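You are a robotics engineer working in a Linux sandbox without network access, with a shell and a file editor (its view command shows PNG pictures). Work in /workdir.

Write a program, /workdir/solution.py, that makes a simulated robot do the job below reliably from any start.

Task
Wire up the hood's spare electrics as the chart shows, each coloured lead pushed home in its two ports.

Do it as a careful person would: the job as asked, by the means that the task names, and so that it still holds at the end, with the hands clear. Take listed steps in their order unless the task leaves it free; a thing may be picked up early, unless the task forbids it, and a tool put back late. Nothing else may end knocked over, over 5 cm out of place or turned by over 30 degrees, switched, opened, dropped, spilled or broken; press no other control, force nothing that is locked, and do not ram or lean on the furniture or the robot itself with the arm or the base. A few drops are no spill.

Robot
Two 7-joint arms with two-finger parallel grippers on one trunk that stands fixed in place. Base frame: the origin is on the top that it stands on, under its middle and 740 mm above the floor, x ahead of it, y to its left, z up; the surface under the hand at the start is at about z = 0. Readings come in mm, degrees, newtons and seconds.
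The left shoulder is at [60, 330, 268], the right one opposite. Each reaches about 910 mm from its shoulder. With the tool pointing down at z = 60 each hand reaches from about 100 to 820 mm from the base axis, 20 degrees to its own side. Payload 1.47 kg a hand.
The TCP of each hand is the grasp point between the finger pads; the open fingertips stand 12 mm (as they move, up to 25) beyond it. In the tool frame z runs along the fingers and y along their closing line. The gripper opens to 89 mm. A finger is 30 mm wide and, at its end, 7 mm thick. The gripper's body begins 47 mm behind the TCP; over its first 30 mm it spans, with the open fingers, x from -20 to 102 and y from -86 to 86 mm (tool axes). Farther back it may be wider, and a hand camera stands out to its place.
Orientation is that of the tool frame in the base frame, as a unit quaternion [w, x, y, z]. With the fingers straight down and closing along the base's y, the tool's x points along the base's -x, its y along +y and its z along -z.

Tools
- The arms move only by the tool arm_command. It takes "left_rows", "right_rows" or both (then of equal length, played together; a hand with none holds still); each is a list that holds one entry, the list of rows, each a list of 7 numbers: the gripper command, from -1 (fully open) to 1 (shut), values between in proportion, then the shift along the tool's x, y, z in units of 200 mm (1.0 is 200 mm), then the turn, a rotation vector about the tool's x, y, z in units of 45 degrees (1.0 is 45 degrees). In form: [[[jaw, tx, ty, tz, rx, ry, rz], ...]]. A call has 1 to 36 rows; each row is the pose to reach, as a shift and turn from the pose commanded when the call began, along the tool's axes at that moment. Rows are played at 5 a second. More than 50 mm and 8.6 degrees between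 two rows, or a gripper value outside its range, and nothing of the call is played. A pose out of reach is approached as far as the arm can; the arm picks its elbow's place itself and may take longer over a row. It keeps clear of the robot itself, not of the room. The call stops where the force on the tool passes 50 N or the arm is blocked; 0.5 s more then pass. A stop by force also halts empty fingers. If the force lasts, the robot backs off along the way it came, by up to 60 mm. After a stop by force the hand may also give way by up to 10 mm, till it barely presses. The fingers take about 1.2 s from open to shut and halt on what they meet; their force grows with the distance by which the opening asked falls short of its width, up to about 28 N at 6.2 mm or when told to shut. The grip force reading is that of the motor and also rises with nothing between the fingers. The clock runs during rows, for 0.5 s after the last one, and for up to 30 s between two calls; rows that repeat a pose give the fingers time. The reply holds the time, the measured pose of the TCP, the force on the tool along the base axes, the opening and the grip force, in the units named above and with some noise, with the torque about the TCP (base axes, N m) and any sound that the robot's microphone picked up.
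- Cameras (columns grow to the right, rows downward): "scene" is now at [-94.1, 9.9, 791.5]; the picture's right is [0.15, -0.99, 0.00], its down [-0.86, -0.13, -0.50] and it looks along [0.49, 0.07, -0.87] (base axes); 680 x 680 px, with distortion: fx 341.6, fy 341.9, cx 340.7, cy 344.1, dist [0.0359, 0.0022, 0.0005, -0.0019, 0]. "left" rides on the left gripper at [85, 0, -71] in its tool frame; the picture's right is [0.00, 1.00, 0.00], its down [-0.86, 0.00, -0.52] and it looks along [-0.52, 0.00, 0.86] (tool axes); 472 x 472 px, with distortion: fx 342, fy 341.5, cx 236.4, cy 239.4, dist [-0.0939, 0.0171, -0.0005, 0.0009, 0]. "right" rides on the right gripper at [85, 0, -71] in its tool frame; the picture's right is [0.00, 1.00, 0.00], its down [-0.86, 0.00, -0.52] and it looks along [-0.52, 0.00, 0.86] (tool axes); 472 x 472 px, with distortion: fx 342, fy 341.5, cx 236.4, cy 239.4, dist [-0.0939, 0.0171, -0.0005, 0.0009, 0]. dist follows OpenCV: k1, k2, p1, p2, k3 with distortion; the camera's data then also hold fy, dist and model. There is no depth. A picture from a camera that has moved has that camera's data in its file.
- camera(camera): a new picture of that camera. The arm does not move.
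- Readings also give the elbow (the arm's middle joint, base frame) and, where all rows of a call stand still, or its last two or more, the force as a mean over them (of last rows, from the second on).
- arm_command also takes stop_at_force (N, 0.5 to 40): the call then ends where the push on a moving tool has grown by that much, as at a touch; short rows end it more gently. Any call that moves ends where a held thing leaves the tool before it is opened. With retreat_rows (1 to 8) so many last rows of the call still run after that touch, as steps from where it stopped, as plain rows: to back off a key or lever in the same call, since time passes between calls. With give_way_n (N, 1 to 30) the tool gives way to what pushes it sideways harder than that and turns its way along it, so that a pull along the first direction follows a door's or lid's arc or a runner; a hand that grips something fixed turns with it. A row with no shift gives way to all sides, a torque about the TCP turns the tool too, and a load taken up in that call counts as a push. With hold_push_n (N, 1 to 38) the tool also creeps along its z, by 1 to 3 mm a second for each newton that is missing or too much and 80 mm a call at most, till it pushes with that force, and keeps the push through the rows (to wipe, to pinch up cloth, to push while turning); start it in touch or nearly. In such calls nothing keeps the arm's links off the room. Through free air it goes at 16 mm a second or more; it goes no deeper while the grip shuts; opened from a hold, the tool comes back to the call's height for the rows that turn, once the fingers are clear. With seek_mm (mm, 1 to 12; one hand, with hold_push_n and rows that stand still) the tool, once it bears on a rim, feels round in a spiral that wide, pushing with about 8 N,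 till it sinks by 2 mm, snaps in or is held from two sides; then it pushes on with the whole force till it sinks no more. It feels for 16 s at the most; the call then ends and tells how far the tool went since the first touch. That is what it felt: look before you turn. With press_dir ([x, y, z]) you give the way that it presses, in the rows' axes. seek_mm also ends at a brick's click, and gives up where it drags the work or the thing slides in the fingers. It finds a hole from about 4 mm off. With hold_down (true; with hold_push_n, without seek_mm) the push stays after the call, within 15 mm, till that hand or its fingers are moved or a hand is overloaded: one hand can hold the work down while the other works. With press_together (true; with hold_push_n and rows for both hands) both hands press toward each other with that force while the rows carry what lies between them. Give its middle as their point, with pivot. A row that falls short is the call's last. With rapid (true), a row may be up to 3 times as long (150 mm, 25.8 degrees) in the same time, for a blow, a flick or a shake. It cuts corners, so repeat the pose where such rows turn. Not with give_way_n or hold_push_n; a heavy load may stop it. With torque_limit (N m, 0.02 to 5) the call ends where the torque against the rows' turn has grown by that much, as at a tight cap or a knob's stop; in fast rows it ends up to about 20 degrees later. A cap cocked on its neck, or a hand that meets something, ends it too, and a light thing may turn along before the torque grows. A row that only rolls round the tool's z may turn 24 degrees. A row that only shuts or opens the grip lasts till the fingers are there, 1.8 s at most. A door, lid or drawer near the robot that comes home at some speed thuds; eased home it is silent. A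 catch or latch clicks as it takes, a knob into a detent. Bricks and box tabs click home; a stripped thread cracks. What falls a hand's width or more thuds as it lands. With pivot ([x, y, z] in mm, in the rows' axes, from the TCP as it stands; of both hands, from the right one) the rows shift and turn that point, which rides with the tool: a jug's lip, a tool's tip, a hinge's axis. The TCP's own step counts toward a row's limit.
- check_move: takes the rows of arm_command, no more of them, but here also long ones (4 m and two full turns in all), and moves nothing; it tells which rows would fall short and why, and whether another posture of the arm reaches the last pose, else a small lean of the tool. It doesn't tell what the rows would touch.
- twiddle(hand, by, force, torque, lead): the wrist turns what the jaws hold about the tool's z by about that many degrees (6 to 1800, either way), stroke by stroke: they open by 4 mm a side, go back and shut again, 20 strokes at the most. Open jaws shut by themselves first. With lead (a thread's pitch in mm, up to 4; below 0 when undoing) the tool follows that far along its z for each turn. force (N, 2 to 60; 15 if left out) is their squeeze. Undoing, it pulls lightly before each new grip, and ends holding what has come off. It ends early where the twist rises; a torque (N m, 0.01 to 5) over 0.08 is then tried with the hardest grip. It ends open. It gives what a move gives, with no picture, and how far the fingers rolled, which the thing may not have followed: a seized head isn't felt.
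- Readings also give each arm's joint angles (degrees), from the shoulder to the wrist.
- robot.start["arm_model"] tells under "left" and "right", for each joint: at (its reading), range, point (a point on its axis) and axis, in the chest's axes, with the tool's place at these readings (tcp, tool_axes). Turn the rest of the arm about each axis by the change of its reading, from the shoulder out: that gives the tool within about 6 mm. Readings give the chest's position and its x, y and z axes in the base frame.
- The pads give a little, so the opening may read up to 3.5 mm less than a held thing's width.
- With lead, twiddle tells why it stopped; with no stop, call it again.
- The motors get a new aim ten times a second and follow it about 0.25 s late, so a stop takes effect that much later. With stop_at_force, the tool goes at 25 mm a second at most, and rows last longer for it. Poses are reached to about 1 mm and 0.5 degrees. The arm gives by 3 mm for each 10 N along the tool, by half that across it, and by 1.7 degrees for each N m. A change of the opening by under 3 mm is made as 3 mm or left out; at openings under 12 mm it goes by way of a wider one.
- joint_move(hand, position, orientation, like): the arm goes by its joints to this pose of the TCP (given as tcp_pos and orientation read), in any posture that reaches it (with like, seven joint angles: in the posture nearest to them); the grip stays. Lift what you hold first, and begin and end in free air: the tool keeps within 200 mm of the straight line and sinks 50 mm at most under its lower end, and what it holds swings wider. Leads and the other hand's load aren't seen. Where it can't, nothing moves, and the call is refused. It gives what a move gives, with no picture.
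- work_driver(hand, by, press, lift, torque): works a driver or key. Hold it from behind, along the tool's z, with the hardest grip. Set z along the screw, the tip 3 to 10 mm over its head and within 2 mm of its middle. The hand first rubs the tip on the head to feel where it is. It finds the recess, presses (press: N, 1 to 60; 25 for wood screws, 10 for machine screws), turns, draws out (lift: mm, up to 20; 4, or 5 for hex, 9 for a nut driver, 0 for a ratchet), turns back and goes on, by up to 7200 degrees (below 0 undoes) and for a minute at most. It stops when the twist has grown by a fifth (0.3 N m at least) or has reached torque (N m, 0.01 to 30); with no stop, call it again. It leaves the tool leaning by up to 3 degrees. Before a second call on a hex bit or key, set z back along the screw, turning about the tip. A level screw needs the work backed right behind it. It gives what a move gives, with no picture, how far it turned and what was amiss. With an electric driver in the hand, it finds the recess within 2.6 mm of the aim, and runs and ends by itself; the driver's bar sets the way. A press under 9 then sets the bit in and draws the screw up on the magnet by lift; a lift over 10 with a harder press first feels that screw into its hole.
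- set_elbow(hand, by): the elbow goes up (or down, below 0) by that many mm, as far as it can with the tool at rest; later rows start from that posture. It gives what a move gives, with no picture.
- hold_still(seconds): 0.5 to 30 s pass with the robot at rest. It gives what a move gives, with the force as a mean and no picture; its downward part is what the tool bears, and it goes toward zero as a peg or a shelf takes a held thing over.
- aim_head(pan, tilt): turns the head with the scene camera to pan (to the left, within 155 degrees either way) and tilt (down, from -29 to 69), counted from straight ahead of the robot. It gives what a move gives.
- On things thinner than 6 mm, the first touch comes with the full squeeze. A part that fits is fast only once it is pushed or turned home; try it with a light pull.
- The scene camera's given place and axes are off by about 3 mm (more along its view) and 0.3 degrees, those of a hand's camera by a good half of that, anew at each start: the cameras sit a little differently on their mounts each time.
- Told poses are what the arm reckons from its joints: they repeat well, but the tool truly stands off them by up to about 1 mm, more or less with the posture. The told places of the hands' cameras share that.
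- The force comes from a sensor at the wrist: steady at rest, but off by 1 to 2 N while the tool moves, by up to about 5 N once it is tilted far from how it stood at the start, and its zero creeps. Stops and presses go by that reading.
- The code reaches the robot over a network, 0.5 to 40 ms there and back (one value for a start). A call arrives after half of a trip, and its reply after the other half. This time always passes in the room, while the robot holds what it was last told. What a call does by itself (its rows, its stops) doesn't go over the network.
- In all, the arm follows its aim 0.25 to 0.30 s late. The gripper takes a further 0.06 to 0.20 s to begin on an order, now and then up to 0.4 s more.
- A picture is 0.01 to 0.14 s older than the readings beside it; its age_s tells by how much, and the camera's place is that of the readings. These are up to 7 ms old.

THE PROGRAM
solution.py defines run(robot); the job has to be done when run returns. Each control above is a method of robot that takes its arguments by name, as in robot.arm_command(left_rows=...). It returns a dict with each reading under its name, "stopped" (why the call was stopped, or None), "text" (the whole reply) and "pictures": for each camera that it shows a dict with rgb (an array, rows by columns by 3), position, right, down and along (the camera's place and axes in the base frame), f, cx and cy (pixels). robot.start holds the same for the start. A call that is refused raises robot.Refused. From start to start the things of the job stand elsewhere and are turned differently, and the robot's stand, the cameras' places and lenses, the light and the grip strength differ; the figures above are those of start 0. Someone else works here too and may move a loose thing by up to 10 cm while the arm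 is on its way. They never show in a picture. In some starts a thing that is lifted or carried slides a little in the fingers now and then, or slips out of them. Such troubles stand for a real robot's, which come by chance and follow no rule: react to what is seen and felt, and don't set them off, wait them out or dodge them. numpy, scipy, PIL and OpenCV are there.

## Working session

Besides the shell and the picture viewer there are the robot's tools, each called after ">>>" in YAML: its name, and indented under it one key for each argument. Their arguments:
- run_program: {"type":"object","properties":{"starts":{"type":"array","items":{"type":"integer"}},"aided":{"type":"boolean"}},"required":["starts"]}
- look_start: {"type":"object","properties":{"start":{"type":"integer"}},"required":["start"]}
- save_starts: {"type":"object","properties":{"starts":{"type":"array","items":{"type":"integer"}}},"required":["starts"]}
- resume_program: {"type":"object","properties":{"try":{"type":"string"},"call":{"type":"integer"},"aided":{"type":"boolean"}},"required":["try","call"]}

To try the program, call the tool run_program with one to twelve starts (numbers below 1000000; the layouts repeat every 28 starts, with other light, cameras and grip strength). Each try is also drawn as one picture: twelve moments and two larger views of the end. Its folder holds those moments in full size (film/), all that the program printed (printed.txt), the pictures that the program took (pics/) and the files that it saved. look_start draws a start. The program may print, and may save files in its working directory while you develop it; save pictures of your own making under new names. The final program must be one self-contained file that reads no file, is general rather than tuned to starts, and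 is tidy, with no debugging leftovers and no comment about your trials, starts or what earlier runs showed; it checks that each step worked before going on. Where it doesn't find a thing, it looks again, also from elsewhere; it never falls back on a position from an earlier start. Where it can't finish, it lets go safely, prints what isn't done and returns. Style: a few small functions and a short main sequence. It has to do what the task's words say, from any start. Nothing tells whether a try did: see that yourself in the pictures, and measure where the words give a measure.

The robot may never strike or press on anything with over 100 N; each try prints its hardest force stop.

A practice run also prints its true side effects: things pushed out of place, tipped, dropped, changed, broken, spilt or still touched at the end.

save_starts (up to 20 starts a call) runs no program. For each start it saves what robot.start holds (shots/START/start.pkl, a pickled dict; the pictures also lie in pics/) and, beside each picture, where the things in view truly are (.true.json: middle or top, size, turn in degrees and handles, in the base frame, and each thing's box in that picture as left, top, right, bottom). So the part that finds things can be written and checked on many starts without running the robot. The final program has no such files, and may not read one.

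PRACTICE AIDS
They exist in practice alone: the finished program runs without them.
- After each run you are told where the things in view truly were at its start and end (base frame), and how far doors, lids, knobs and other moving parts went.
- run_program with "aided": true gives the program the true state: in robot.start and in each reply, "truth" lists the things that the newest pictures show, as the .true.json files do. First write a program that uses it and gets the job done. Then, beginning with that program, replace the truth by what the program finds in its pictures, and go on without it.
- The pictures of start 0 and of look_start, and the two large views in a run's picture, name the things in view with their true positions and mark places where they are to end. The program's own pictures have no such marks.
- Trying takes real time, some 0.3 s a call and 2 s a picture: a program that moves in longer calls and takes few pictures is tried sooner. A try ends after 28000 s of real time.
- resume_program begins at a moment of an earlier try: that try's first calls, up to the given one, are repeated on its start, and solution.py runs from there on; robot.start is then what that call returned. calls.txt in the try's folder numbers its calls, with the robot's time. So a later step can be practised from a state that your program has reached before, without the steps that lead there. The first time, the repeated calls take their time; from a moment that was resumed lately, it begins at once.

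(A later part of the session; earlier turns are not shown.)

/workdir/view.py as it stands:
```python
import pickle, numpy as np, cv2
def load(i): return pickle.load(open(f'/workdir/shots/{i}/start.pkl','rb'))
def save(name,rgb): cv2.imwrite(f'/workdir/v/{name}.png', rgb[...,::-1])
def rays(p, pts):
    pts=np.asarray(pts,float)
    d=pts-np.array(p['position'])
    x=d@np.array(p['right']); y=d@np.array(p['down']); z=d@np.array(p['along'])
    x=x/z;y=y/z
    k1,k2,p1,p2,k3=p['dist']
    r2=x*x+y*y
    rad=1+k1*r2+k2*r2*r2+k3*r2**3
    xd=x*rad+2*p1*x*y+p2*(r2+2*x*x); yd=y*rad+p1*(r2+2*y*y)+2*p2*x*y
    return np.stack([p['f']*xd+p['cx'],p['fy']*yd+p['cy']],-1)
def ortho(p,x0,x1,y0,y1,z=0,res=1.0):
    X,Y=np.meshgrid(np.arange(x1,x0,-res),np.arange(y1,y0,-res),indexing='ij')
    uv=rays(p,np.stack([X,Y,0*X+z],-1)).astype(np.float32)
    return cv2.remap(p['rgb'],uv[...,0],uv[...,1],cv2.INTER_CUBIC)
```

View /workdir/v/o0.png

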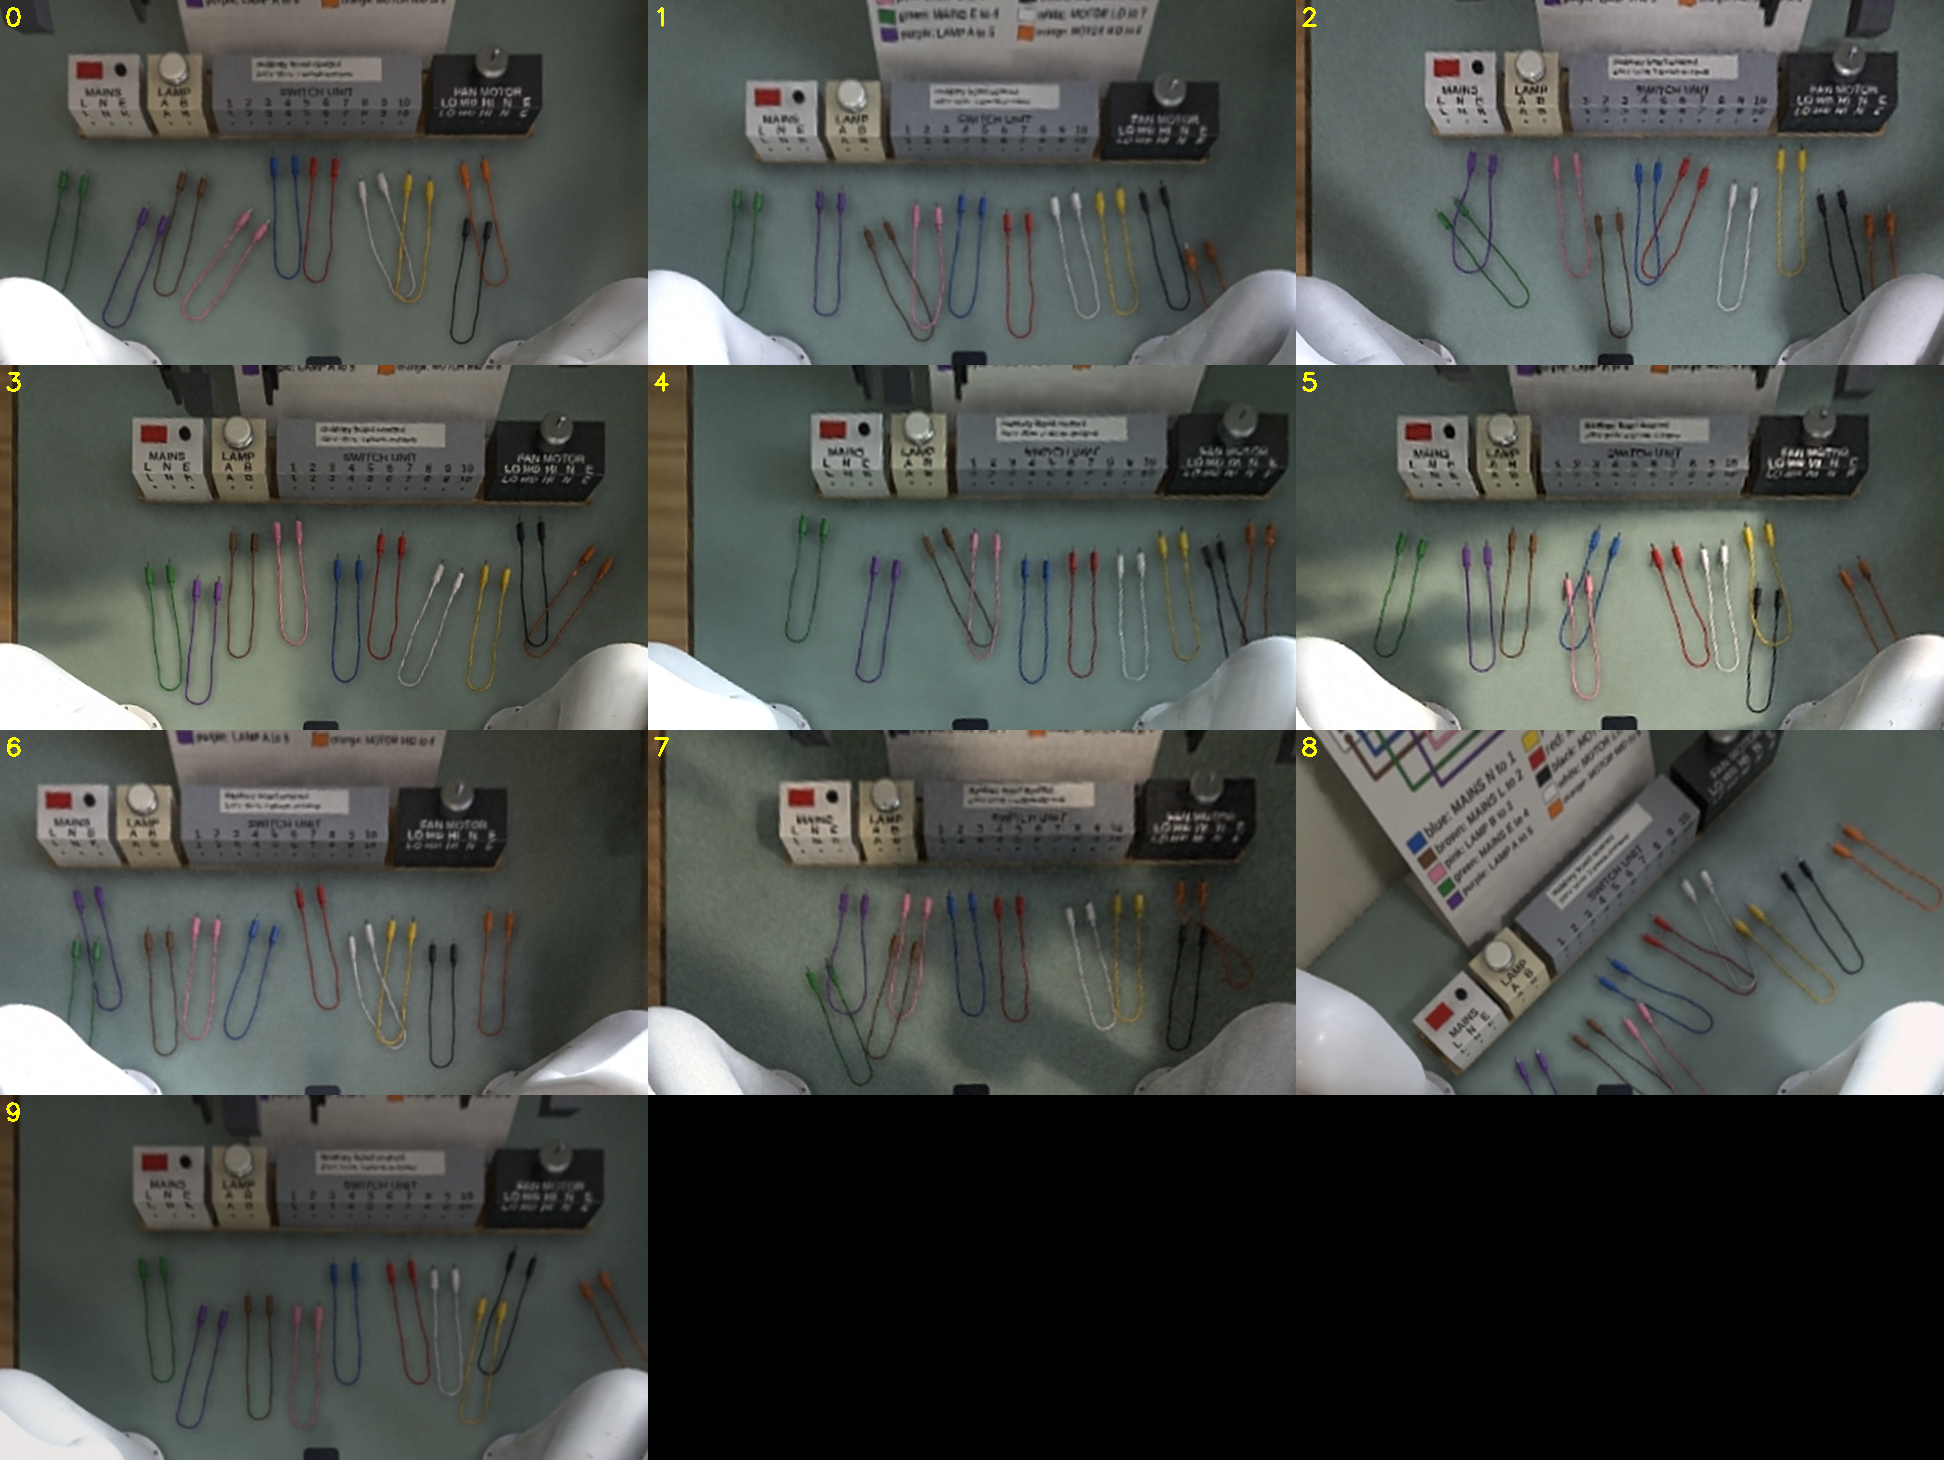

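View /workdir/v/ch.png

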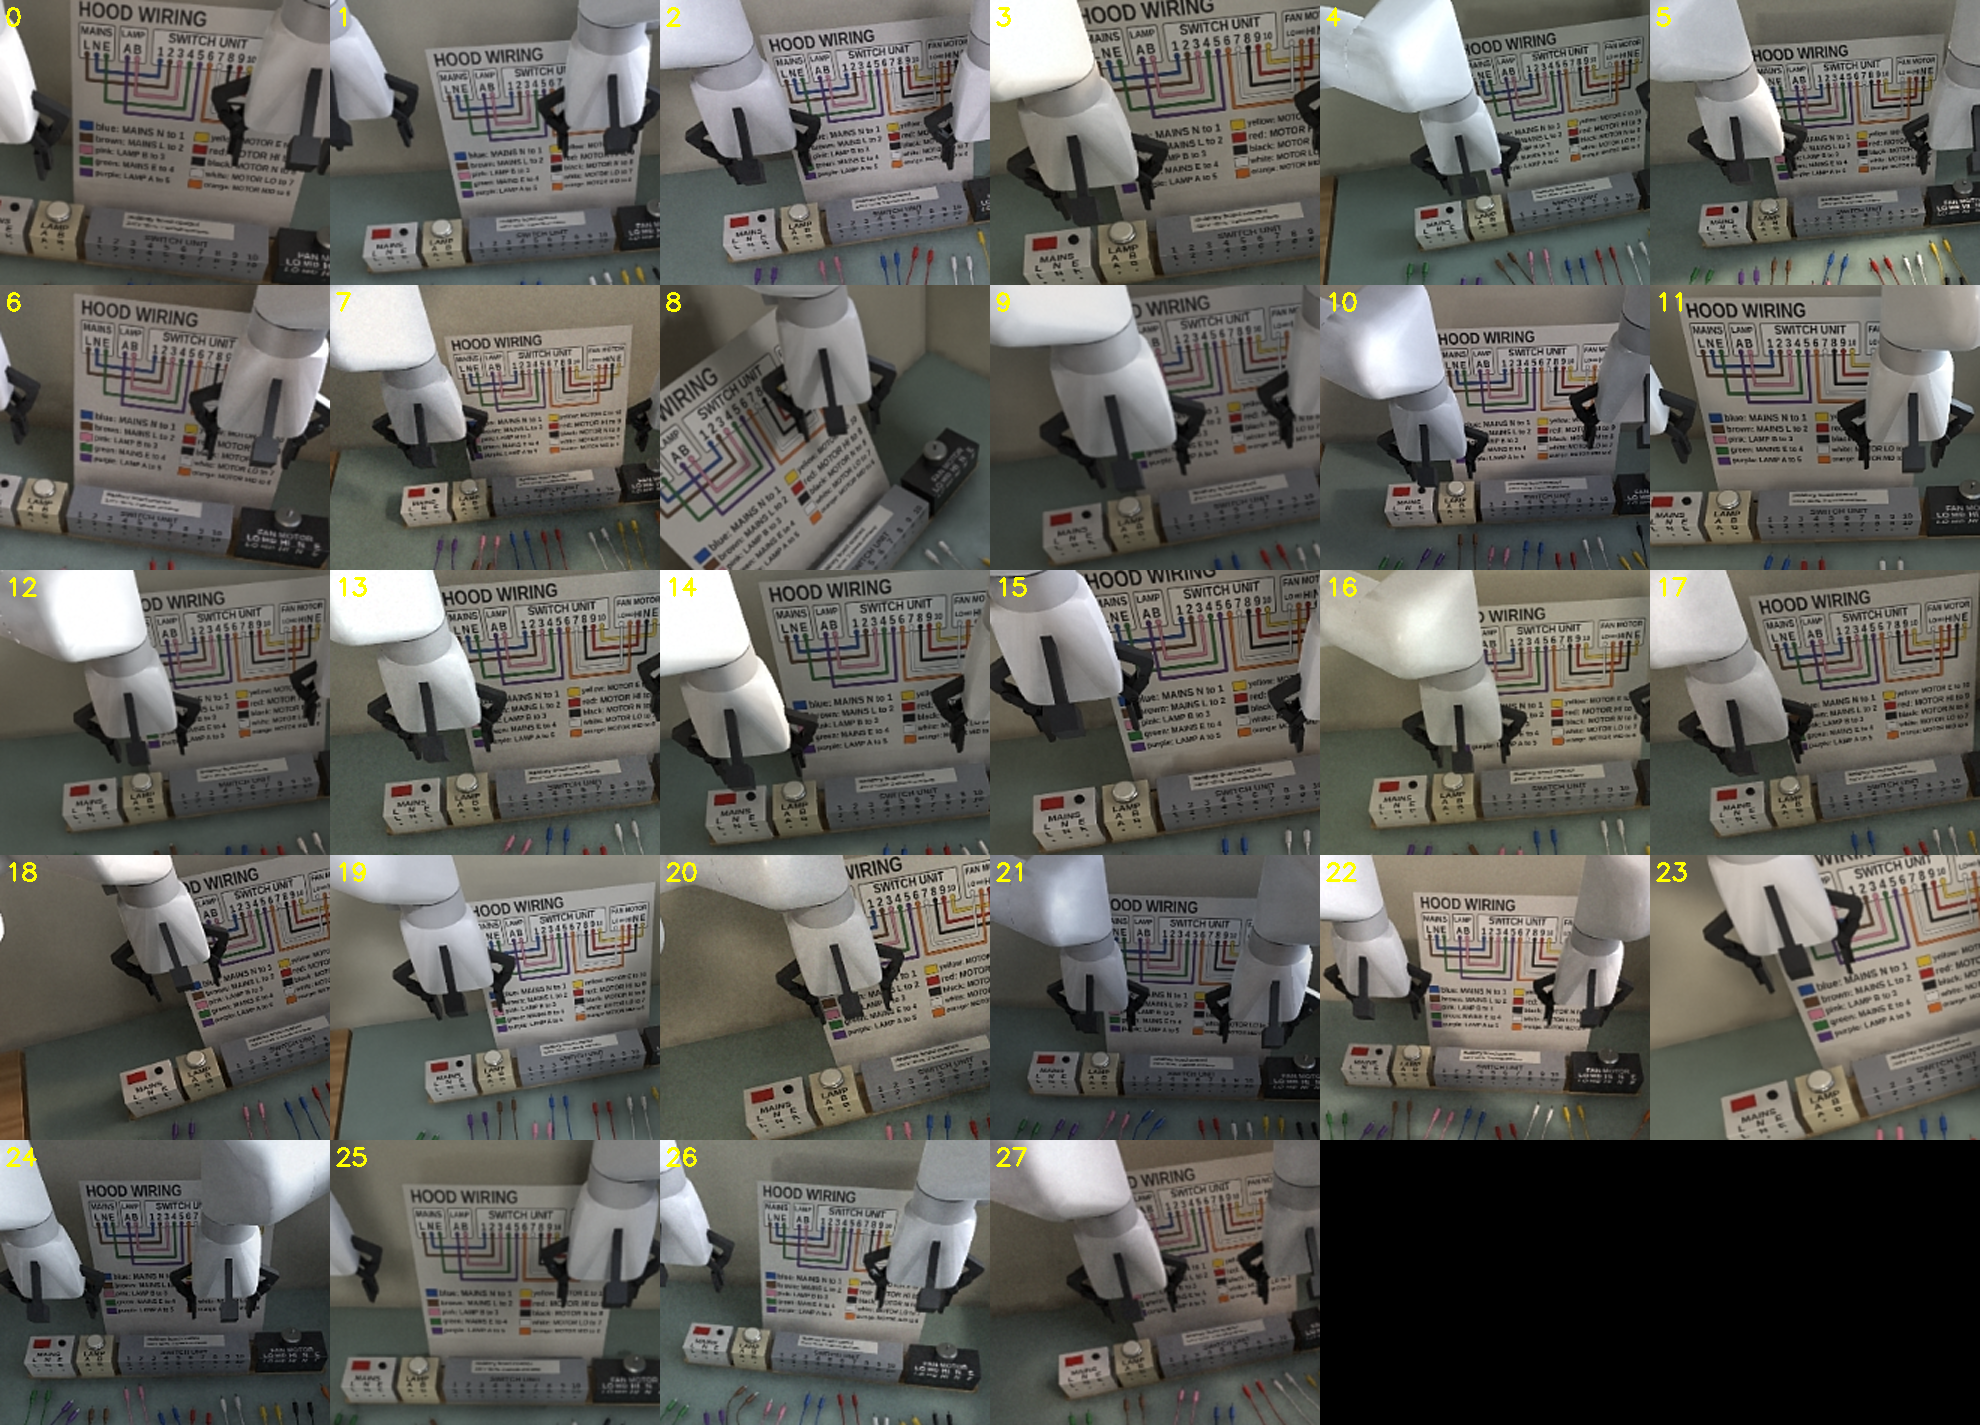

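View /workdir/v/o1.png

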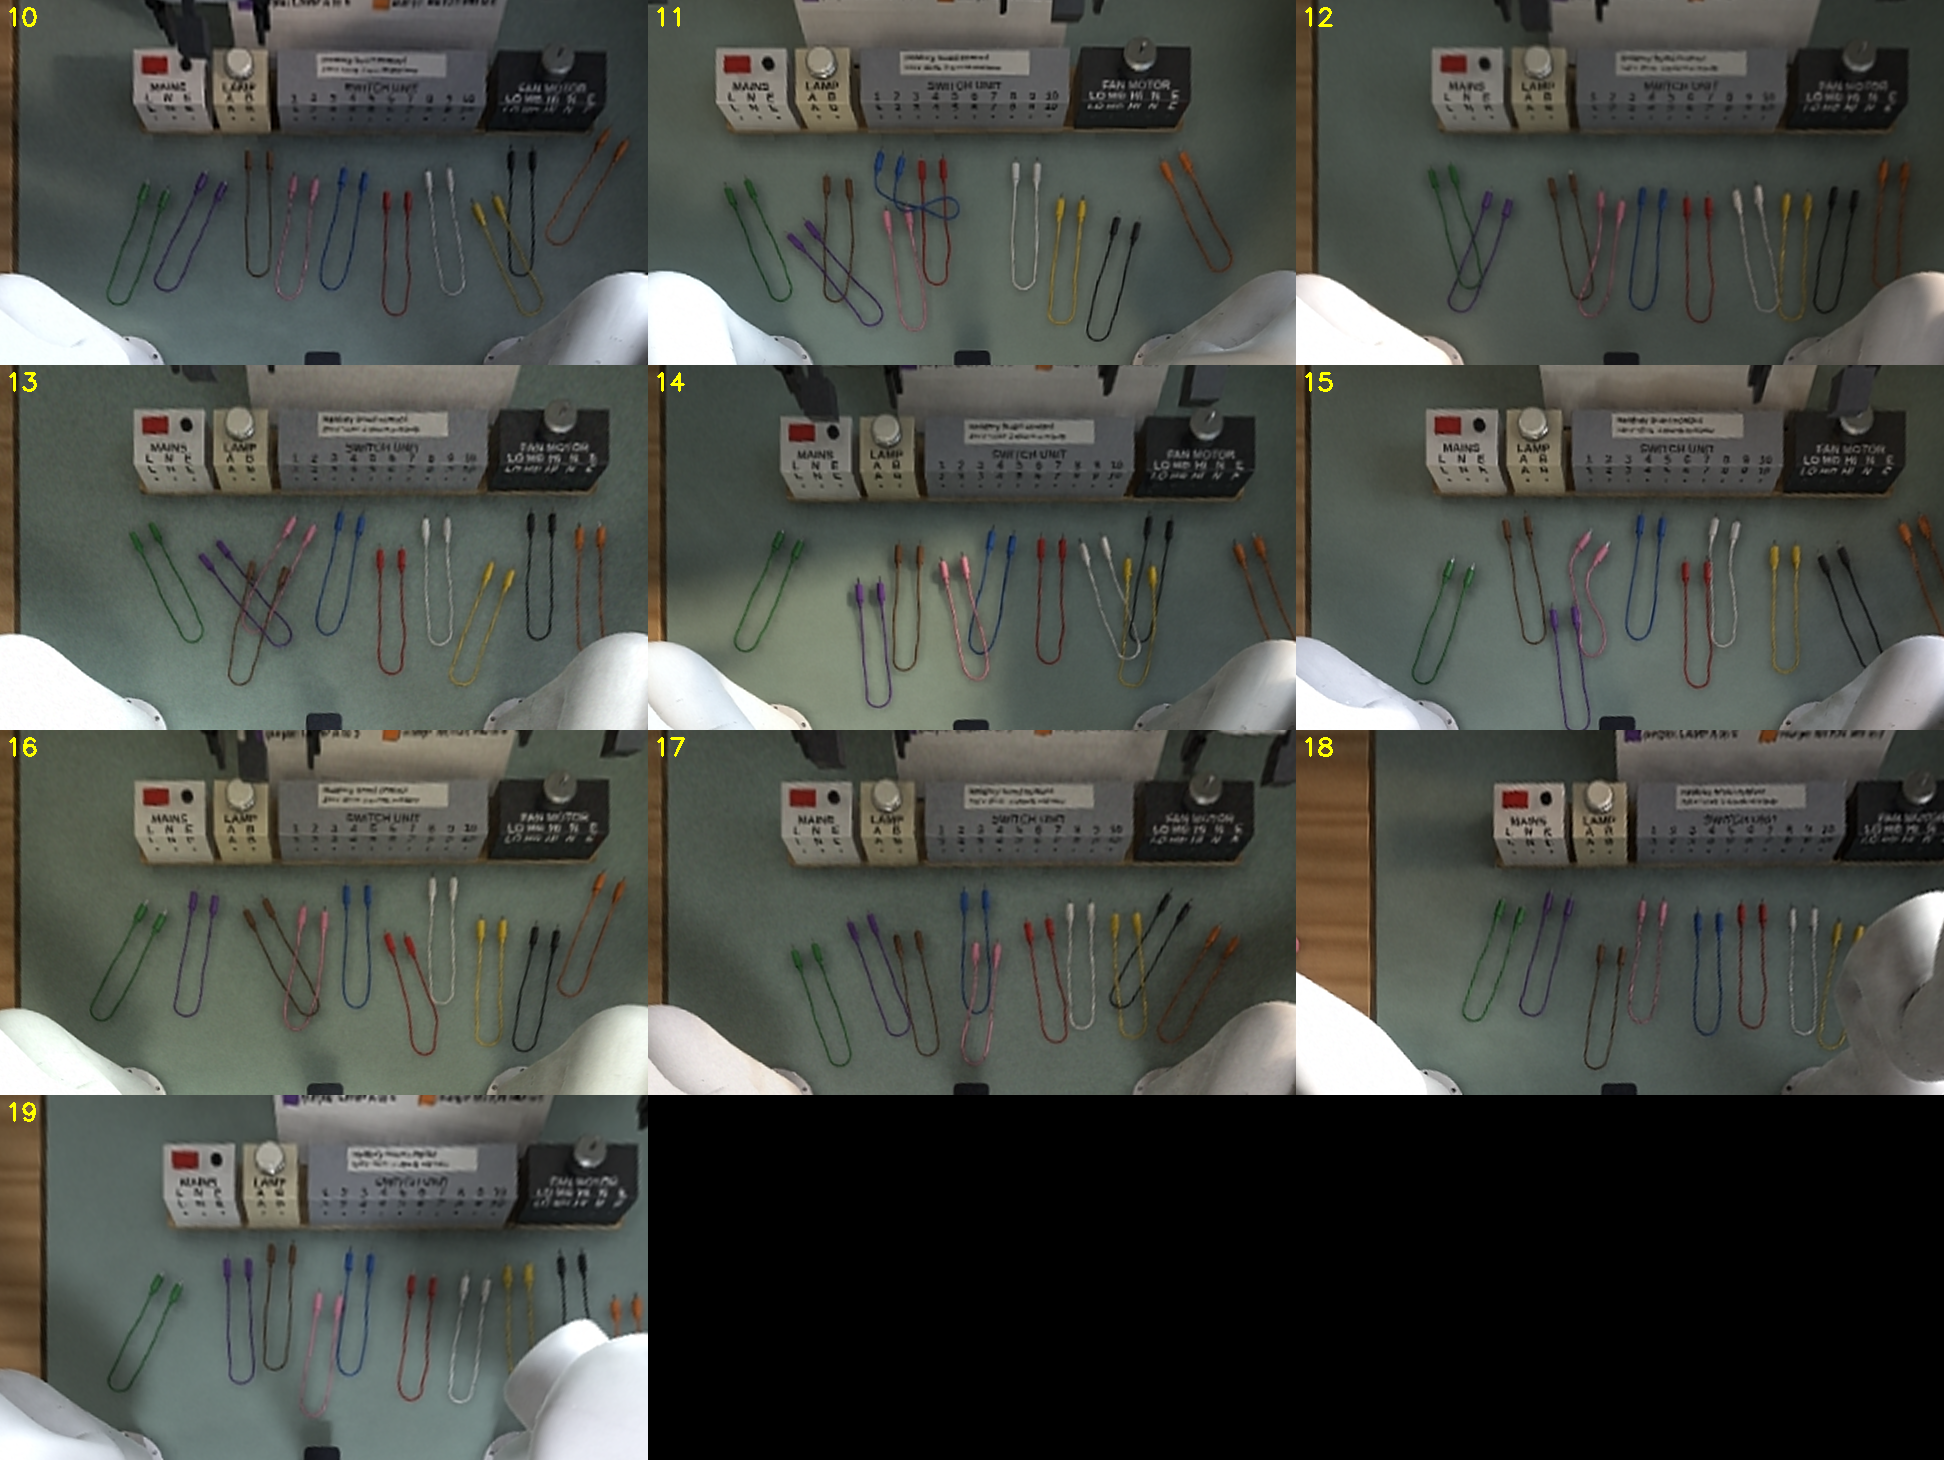

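View /workdir/v/o2.png

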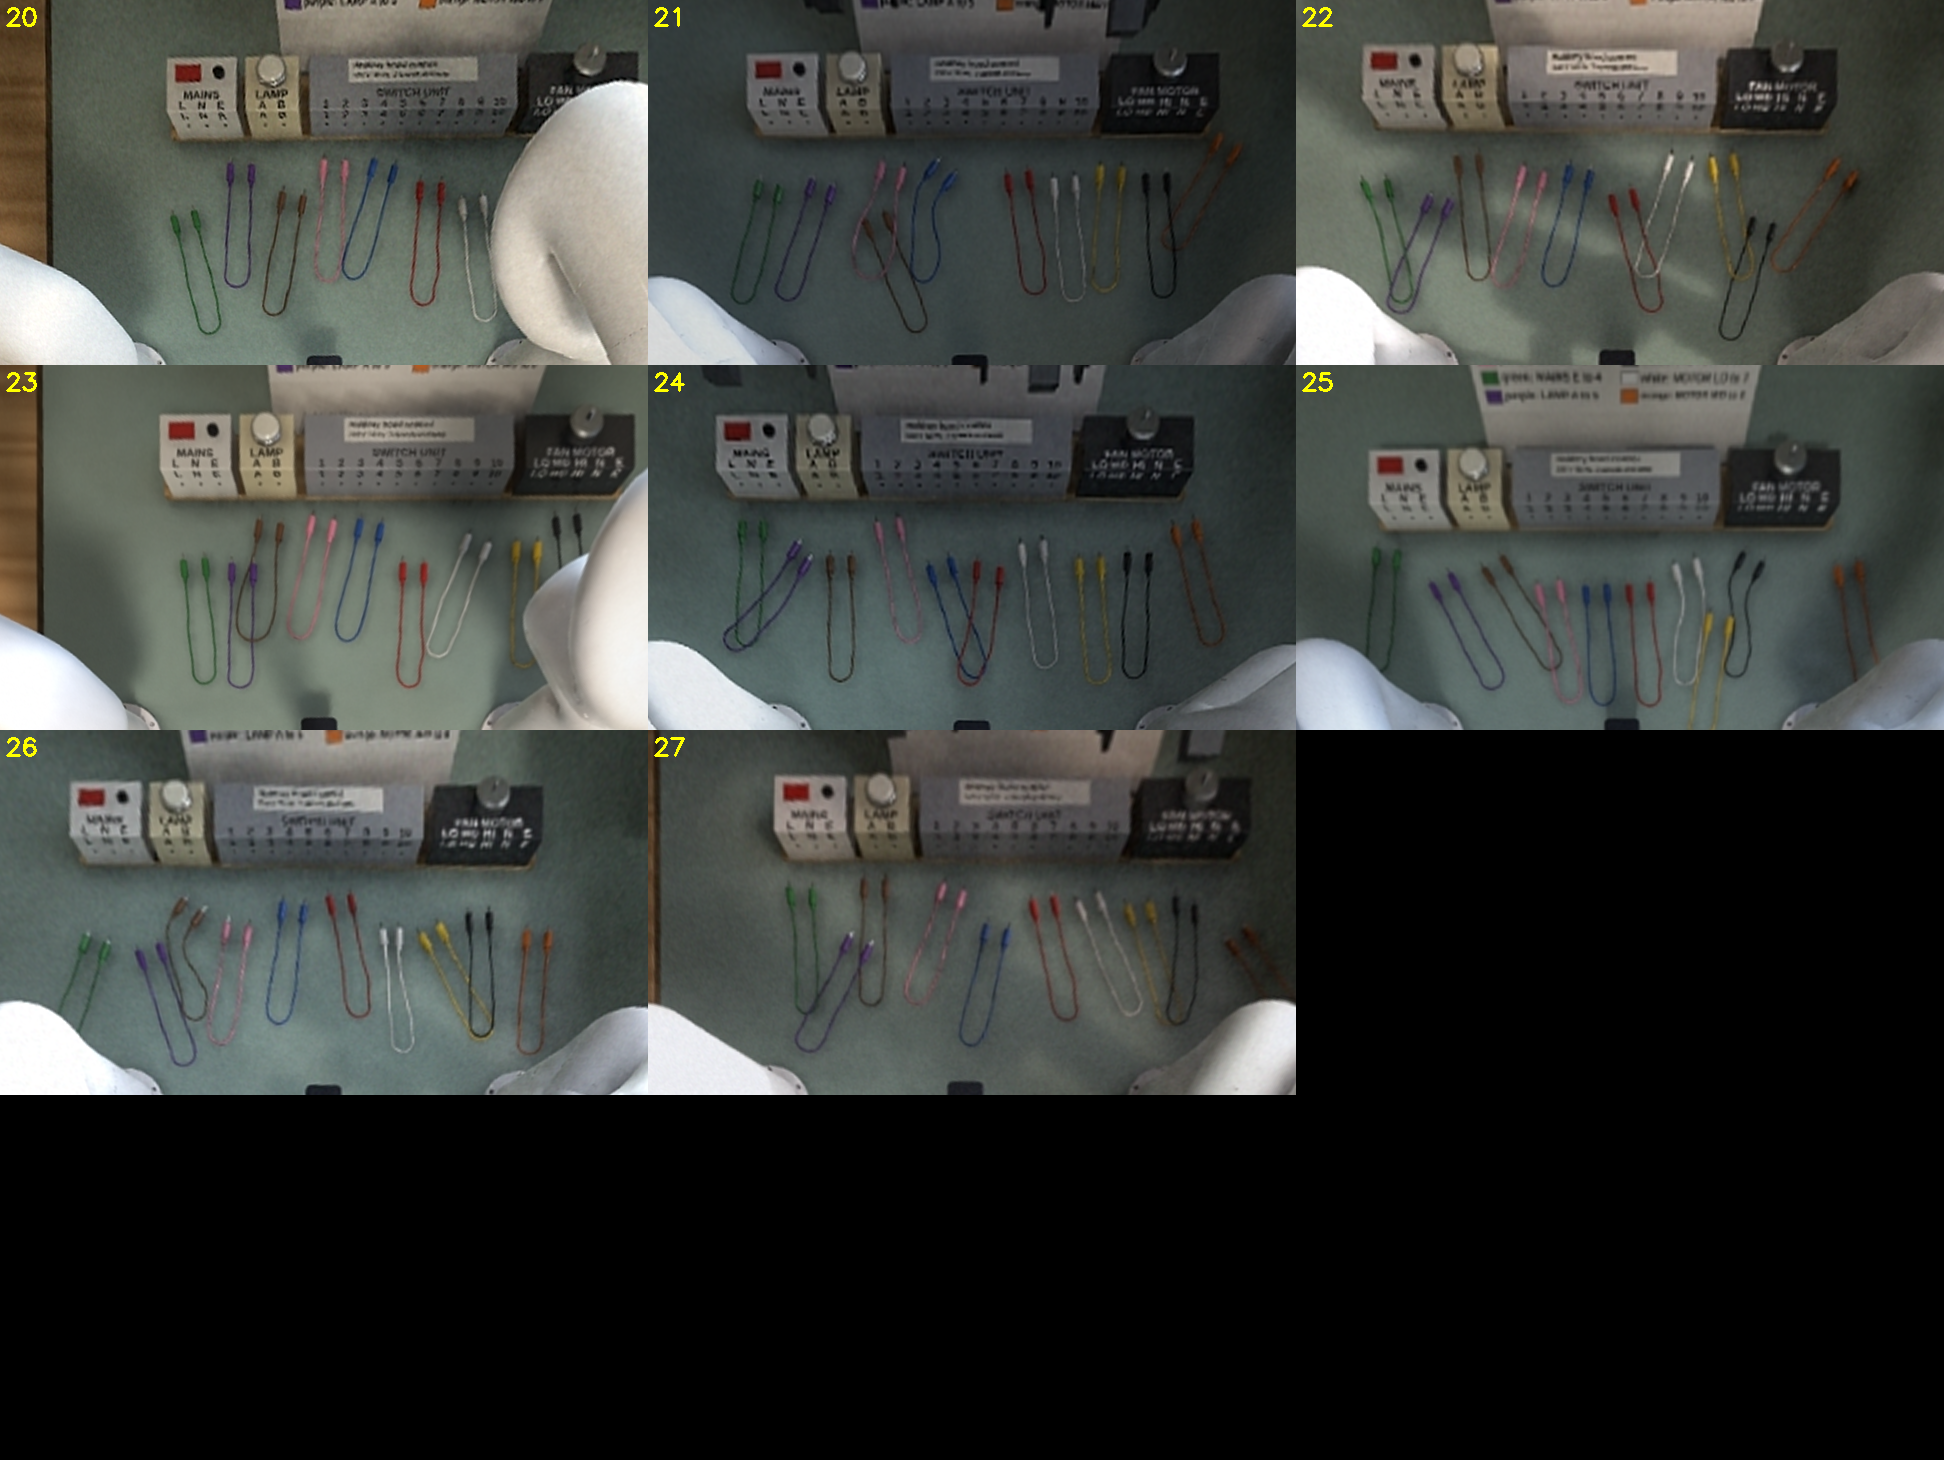

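View /workdir/shots/8/pics/000_scene.png

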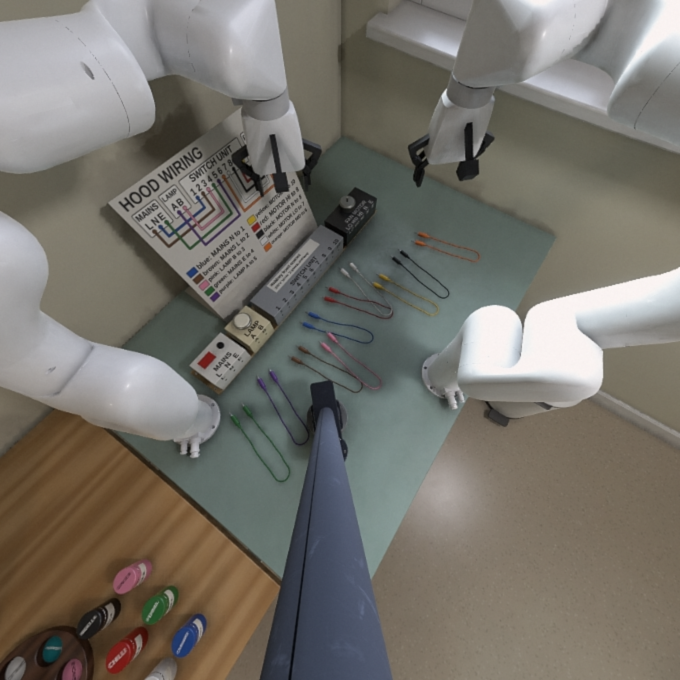

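```bash
cd /workdir; cat > lib0.py <<'EOF'
import time, pickle, numpy as np, cv2
from scipy.spatial.transform import Rotation as Rot
DOWN=np.diag([-1.,1.,-1.])
def tool(yaw=0,pitch=0):
    return Rot.from_euler('z',yaw,degrees=True).as_matrix()@Rot.from_euler('y',-pitch,degrees=True).as_matrix()@DOWN
class Arm:
    def __init__(s,robot,side):
        s.robot,s.side=robot,side; s.jaw=-1; s.read(robot.start)
    def read(s,r):
        s.r=r
        s.p=np.array(r[s.side+'_tcp_pos']); w,x,y,z=r[s.side+'_orientation']; s.R=Rot.from_quat([x,y,z,w]).as_matrix()
        s.F=np.array(r[s.side+'_wrist_force']); s.w=r[s.side+'_gripper_width']
    def go(s,p=None,R=None,jaw=None,step=40,hold=0,**kw):
        p=s.p if p is None else np.array(p,float); R=s.R if R is None else R
        if jaw is not None: s.jaw=jaw
        d=s.R.T@(p-s.p); rv=Rot.from_matrix(s.R.T@R).as_rotvec(degrees=True)
        n=int(max(1,np.ceil(np.linalg.norm(d)/step),np.ceil(np.linalg.norm(rv)/8)))
        rows=[[s.jaw,*(d*k/n/200),*(rv*k/n/45)] for k in range(1,n+1)]
        rows+=[rows[-1]]*hold
        t=time.time()
        r=s.robot.arm_command(**{s.side+'_rows':[[[float(v) for v in row] for row in rows]]},**kw)
        s.read(r)
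        print(s.side,'go',p.round(1),'->',s.p,'F',s.F,'w',s.w,'g',r[s.side+'_finger_force'],'stop',r['stopped'],'clock',r['clock'],'rows',len(rows),'real %.1f'%(time.time()-t),list(r.get('pictures',{})))
        return r
    def shot(s,name,cam=None):
        t=time.time()
        r=s.robot.camera(camera=cam or s.side)
        p=dict(r['pictures'][cam or s.side]); p['tcp']=s.p; p['R']=s.R; p['truth']=r.get('truth')
        pickle.dump(p,open(name+'.pkl','wb')); print('shot',name,'real %.1f'%(time.time()-t))
        return p
EOF
cat lib0.py > solution.py; cat >> solution.py <<'EOF'
def run(robot):
    L=Arm(robot,'left'); R=Arm(robot,'right')
    r=L.go([380,340,140],tool()); print(r['text']); print(r.keys())
    L.shot('a')
    L.go([400,330,110],tool(0,30)); L.shot('b')
    L.go([400,130,110],tool(0,30)); L.shot('c')
    L.go([390,420,60],tool(-11,0),jaw=0.3,hold=4); L.shot('d')
    R.go([400,-250,110],tool(0,30)); R.shot('e')
    R.go([400,-70,110],tool(0,30)); R.shot('f')
    L.go([300,530,60],tool(0,0),jaw=0.7,hold=4)
    r=L.go([300,530,10],stop_at_force=3,step=5); print(r['text'])
    L.go([300,530,60],jaw=0.35,hold=4)
    r=L.go([300,530,10],stop_at_force=3,step=5); print(r['text'])
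    L.go([300,530,60])
    for j in (1,0.8,0.6,0.4,0.2,0,-0.5): L.go(jaw=j,hold=3)
    print(robot.camera(camera='scene').get('truth'))
EOF
```

```text
(no output)
```

>>> run_program:
  starts: [0]
  aided: true

```text
start 0: the program ran to its end; ended at 35 s after 25 calls; force stops 0; side effects: none; picture: runs/004_start0/film.png
truly, at the start (base frame, mm): green lead middle [284.0, 443.0, 2.0]; green plug middle [397.0, 438.0, 6.0], turned 79.0 degrees; green plug middle [390.0, 403.0, 6.0], turned 79.0 degrees; purple lead middle [225.0, 328.0, 2.0]; purple plug middle [336.0, 303.0, 6.0], turned 68.0 degrees; purple plug middle [322.0, 269.0, 6.0], turned 68.0 degrees; brown lead middle [282.0, 250.0, 2.0]; brown plug middle [395.0, 238.0, 6.0], turned 75.0 degrees; brown plug middle [386.0, 203.0, 6.0], turned 75.0 degrees; pink lead middle [228.0, 183.0, 2.0]; pink plug middle [329.0, 134.0, 6.0], turned 55.0 degrees; pink plug middle [308.0, 104.0, 6.0], turned 55.0 degrees; blue lead middle [309.0, 61.0, 2.0]; blue plug middle [420.0, 83.0, 6.0], turned 92.0 degrees; blue plug middle [421.0, 47.0, 6.0], turned 92.0 degrees; red lead middle [307.0, 7.0, 2.0]
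truly, at the end (base frame, mm): green lead middle [284.0, 443.0, 2.0]; green plug middle [397.0, 438.0, 6.0], turned 79.0 degrees; green plug middle [390.0, 403.0, 6.0], turned 79.0 degrees; purple lead middle [225.0, 328.0, 2.0]; purple plug middle [336.0, 303.0, 6.0], turned 68.0 degrees; purple plug middle [322.0, 269.0, 6.0], turned 68.0 degrees; brown lead middle [282.0, 250.0, 2.0]; brown plug middle [395.0, 238.0, 6.0], turned 75.0 degrees; brown plug middle [386.0, 203.0, 6.0], turned 75.0 degrees; pink lead middle [228.0, 183.0, 2.0]; pink plug middle [329.0, 134.0, 6.0], turned 55.0 degrees; pink plug middle [308.0, 104.0, 6.0], turned 55.0 degrees; blue lead middle [309.0, 61.0, 2.0]; blue plug middle [420.0, 83.0, 6.0], turned 92.0 degrees; blue plug middle [421.0, 47.0, 6.0], turned 92.0 degrees; red lead middle [307.0, 7.0, 2.0]
8 g 0.0 stop None clock 33.6 rows 4 real 1.3 []
left go [299.5 529.8  59.9] -> [299.5 529.9  59.9] F [ 0.1 -0.3  0.3] w 66.8 g 0.1 stop None clock 35.4 rows 4 real 0.8 []
[{'name': 'green lead', 'centre': [284.0, 443.0, 2.0], 'corners': [[205.0, 446.0, 2.0], [367.0, 408.0, 6.0], [374.0, 443.0, 6.0], [209.0, 471.0, 2.0]], 'top_z': 6.0}, {'name': 'green plug', 'centre': [397.0, 438.0, 6.0], 'size': [12.0, 12.0, 50.0], 'yaw': 79.0, 'tilt': 90, 'foot_top_z': [0.0, 12.0]}, {'name': 'green plug', 'centre': [390.0, 403.0, 6.0], 'size': [12.0, 12.0, 50.0], 'yaw': 79.0, 'tilt': 90, 'foot_top_z': [0.0, 12.0]}, {'name': 'purple lead', 'centre': [225.0, 328.0, 2.0], 'corners': [[150.0, 342.0, 2.0], [301.0, 278.0, 6.0], [314.0, 311.0, 6.0], [161.0, 372.0, 2.0]], 'top_z': 6.0}, {'name': 'purple plug', 'centre': [336.0, 303.0, 6.0], 'size': [12.0, 12.0, 50.0], 'yaw': 68.0, 'tilt': 90, 'foot_top_z': [0.0, 12.0]}, {'name': 'purple plug', 'centre':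 [322.0, 269.0, 6.0], 'size': [12.0, 12.0, 50.0], 'yaw': 68.0, 'tilt': 90, 'foot_top_z': [0.0, 12.0]}, {'name': 'brown lead', 'centre': [282.0, 250.0, 2.0], 'corners': [[204.0, 258.0, 2.0], [363.0, 209.0, 6.0], [373.0, 244.0, 6.0], [210.0, 283.0, 2.0]], 'top_z': 6.0}, {'name': 'brown plug', 'centre': [395.0, 238.0, 6.0], 'size': [12.0, 12.0, 50.0], 'yaw': 75.0, 'tilt': 90, 'foot_top_z': [0.0, 12.0]}, {'name': 'brown plug', 'centre': [386.0, 203.0, 6.0], 'size': [12.0, 12.0, 50.0], 'yaw': 75.0, 'tilt': 90, 'foot_top_z': [0.0, 12.0]}, {'name': 'pink lead', 'centre': [228.0, 183.0, 2.0], 'corners': [[162.0, 215.0, 2.0], [289.0, 117.0, 6.0], [310.0, 147.0, 6.0], [176.0, 237.0, 2.0]], 'top_z': 6.0}, {'name': 'pink plug', 'centre': [329.0, 134.0, 6.0], 'size': [12.0, 12.0, 50.0], 'yaw': 55.0, 'tilt': 90, 'foot_top_z': [0.0, 12.0]}, {'name': 'pink plug', 'centre': [308.0, 104.0, 6.0], 'size': [12.0, 12.0, 50.0], 'yaw': 55.0, 'tilt': 90, 'foot_top_z': [0.0, 12.0]}, {'name': 'blue lead', 'centre': [309.0, 61.0, 2.0], 'corners': [[238.0, 74.0, 2.0], [235.0, 48.0, 2.0], [398.0, 46.0, 6.0], [397.0, 82.0, 6.0]], 'top_z': 6.0}, {'name': 'blue plug', 'centre': [420.0, 83.0, 6.0], 'size': [12.0, 12.0, 50.0], 'yaw': 92.0, 'tilt': 90, 'foot_top_z': [0.0, 12.0]}, {'name': 'blue plug', 'centre': [421.0, 47.0, 6.0], 'size': [12.0, 12.0, 50.0], 'yaw': 92.0, 'tilt': 90, 'foot_top_z': [0.0, 12.0]}, {'name': 'red lead', 'centre': [307.0, 7.0, 2.0], 'corners': [[228.0, 1.0, 2.0], [394.0, -18.0, 6.0], [396.0, 18.0, 6.0], [234.0, 28.0, 2.0]], 'top_z': 6.0}]
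```

```bash
cd /workdir/runs/004_start0; ls . pics; cut -c1-250 printed.txt | head -90; cd /workdir; python3 -c "
from view import *
ims=[pickle.load(open(f'runs/004_start0/{n}.pkl','rb'))['rgb'][::-1,::-1] for n in 'abcdef']
save('a',cv2.resize(np.vstack([np.hstack(ims[:3]),np.hstack(ims[3:])]),None,fx=1.4,fy=1.4,interpolation=cv2.INTER_CUBIC))
"
```

```text
.:
a.pkl
b.pkl
c.pkl
calls.txt
d.pkl
e.pkl
f.pkl
film
film.png
pics
printed.txt
solution.py

pics:
000_left.json
000_left.png
000_right.json
000_right.png
000_scene.json
000_scene.png
002_left.json
002_left.png
004_left.json
004_left.png
007_left.json
007_left.png
009_left.json
009_left.png
012_right.json
012_right.png
014_right.json
014_right.png
030_scene.json
030_scene.png
left go [380. 340. 140.] -> [379.7 340.1 139.6] F [0.3 0.  0. ] w 88.8 g 0.0 stop None clock 2.1 rows 7 real 1.5 []
clock: 2.1
left_tcp_pos: [379.7, 340.1, 139.6]
left_orientation: [-0.001, 0.002, 1.0, 0.0]
left_wrist_force: [0.3, 0.0, 0.0]
left_ft_torque: [0.0, 0.04, 0.01]
left_gripper_width: 88.8
left_finger_force: 0.0
left_joint angles: [55.6, -38.5, -56.3, 152.0, -37.6, 58.2, -152.1]
left_elbow: [6.1, 486.0, 515.0]
right_tcp_pos: [380.0, -93.2, 381.2]
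right_orientation: [0.0, 0.0, 1.0, 0.0]
right_wrist_force: [0.1, 0.0, -0.1]
right_ft_torque: [-0.01, 0.01, 0.0]
right_gripper_width: 88.8
right_finger_force: 0.0
right_joint angles: [47.3, -14.9, -9.0, 107.0, -2.3, 87.7, -141.3]
right_elbow: [49.1, -354.0, 565.2]
left joints allow a turn about the tool's z of: [40.0, -360.0]
chest position: [-0.0, 0.1, 268.1]
chest axes: [[1.0, 0.0, 0.0], [0.0, 1.0, 0.0], [0.0, 0.0, 1.0]]
head pan, tilt: [8.5, 60.0]
dict_keys(['stopped', 'text', 'clock', 'left_tcp_pos', 'left_orientation', 'left_wrist_force', 'left_ft_torque', 'left_gripper_width', 'left_finger_force', 'left_joint angles', 'left_elbow', 'right_tcp_pos', 'right_orientation', 'right_wrist_force', 
shot a real 0.7
left go [400. 330. 110.] -> [400.  328.9 110.1] F [-0.4  0.  -0.4] w 88.8 g 0.0 stop None clock 3.5 rows 4 real 1.0 []
shot b real 0.7
left go [400. 130. 110.] -> [400.9 131.7 110.8] F [ 0.   0.1 -1. ] w 88.8 g 0.0 stop None clock 5.9 rows 5 real 1.3 []
shot c real 1.0
left go [390. 420.  60.] -> [389.3 419.2  60.1] F [ 0.  -0.2 -0.1] w 30.8 g 0.1 stop None clock 9.7 rows 12 real 1.9 []
shot d real 0.6
right go [ 400. -250.  110.] -> [ 399.3 -249.4  109.4] F [ 0.  -0.1 -0.1] w 88.8 g 0.1 stop None clock 12.0 rows 8 real 2.1 []
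shot e real 1.1
right go [400. -70. 110.] -> [401.8 -71.9 110.5] F [0.3 0.  0.1] w 88.8 g 0.1 stop None clock 14.3 rows 5 real 1.2 []
shot f real 0.6
left go [300. 530.  60.] -> [299.7 529.4  60.7] F [ 0.  -0.3  0.2] w 13.6 g 0.0 stop None clock 16.5 rows 8 real 1.3 []
left go [300. 530.  10.] -> [299.8 530.2  25.3] F [-0.3  0.   0.8] w 13.6 g 0.1 stop stopped in row 10 (left hand): the force on the tool changed by as much as was asked; the commanded pose now lies on the row's line, as far along as the tool got clo
clock: 19.0
left_tcp_pos: [299.8, 530.2, 25.3]
left_orientation: [0.0, -0.003, 1.0, 0.002]
left_wrist_force: [-0.3, 0.0, 0.8]
left_ft_torque: [-0.02, -0.01, 0.0]
left_gripper_width: 13.6
left_finger_force: 0.1
left_joint angles: [41.6, -42.9, -91.9, 155.4, -67.6, 47.5, -172.2]
left_elbow: [-55.0, 502.1, 481.8]
right_tcp_pos: [401.8, -71.4, 110.5]
right_orientation: [0.259, 0.002, 0.966, 0.003]
right_wrist_force: [0.1, -0.2, 0.4]
right_ft_torque: [-0.02, 0.02, -0.02]
right_gripper_width: 88.8
right_finger_force: 0.0
right_joint angles: [11.9, -5.2, 27.1, 150.2, -57.8, 18.9, -87.5]
right_elbow: [75.1, -302.1, 563.9]
left joints allow a turn about the tool's z of: [0.0, -360.0]
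chest position: [-0.0, 0.1, 268.1]
chest axes: [[1.0, 0.0, 0.0], [0.0, 1.0, 0.0], [0.0, 0.0, 1.0]]
head pan, tilt: [8.5, 60.0]
stopped in row 10 (left hand): the force on the tool changed by as much as was asked; the commanded pose now lies on the row's line, as far along as the tool got
left go [300. 530.  60.] -> [300.  529.8  60.5] F [-0.2 -0.2  0. ] w 28.8 g 0.1 stop None clock 20.6 rows 5 real 1.2 []
left go [300. 530.  10.] -> [300.4 529.7  25.2] F [ 0.  -0.1  0.8] w 28.8 g 0.0 stop stopped in row 10 (left hand): the force on the tool changed by as much as was asked; the commanded pose now lies on the row's line, as far along as the tool got clo
clock: 23.0
left_tcp_pos: [300.4, 529.7, 25.2]
left_orientation: [0.0, -0.003, 1.0, 0.002]
left_wrist_force: [0.0, -0.1, 0.8]
left_ft_torque: [0.0, 0.02, -0.01]
left_gripper_width: 28.8
left_finger_force: 0.0
left_joint angles: [41.8, -42.8, -92.0, 155.3, -67.6, 47.4, -172.2]
left_elbow: [-54.2, 502.9, 482.0]
right_tcp_pos: [401.8, -71.5, 110.5]
right_orientation: [0.259, 0.002, 0.966, 0.003]
right_wrist_force: [0.1, -0.1, 0.6]
right_ft_torque: [-0.03, 0.04, -0.02]
right_gripper_width: 88.8
right_finger_force: 0.1
right_joint angles: [11.9, -5.2, 27.1, 150.2, -57.8, 18.9, -87.5]
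right_elbow: [75.1, -302.1, 563.9]
left joints allow a turn about the tool's z of: [0.0, -360.0]
chest position: [-0.0, 0.1, 268.1]
chest axes: [[1.0, 0.0, 0.0], [0.0, 1.0, 0.0], [0.0, 0.0, 1.0]]
head pan, tilt: [8.5, 60.0]
stopped in row 10 (left hand): the force on the tool changed by as much as was asked; the commanded pose now lies on the row's line, as far along as the tool got
left go [300. 530.  60.] -> [300.4 529.9  59.8] F [0.  0.  0.1] w 28.8 g 0.0 stop None clock 23.9 rows 1 real 0.6 []
left go [300.4 529.9  59.8] -> [299.5 529.9  59.9] F [-0.1 -0.1  0.2] w 0.0 g 23.0 stop None clock 25.9 rows 4 real 1.0 []
left go [299.5 529.9  59.9] -> [299.5 529.8  59.9] F [ 0.1 -0.1  0.2] w 9.9 g 0.1 stop None clock 27.4 rows 4 real 1.2 []
left go [299.5 529.8  59.9] -> [299.5 529.9  59.9] F [ 0.  -0.1  0.2] w 18.1 g 0.0 stop None clock 29.0 rows 4 real 0.7 []
left go [299.5 529.9  59.9] -> [299.5 529.9  59.9] F [ 0.  -0.1  0.2] w 26.7 g 0.0 stop None clock 30.5 rows 4 real 0.8 []
left go [299.5 529.9  59.9] -> [299.5 529.9  59.9] F [ 0.2 -0.1  0.3] w 36.0 g 0.0 stop None clock 32.1 rows 4 real 0.7 []
left go [299.5 529.9  59.9] -> [299.5 529.8  59.9] F [ 0.  -0.1  0.3] w 44.8 g 0.0 stop None clock 33.6 rows 4 real 1.3 []
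left go [299.5 529.8  59.9] -> [299.5 529.9  59.9] F [ 0.1 -0.3  0.3] w 66.8 g 0.1 stop None clock 35.4 rows 4 real 0.8 []
```

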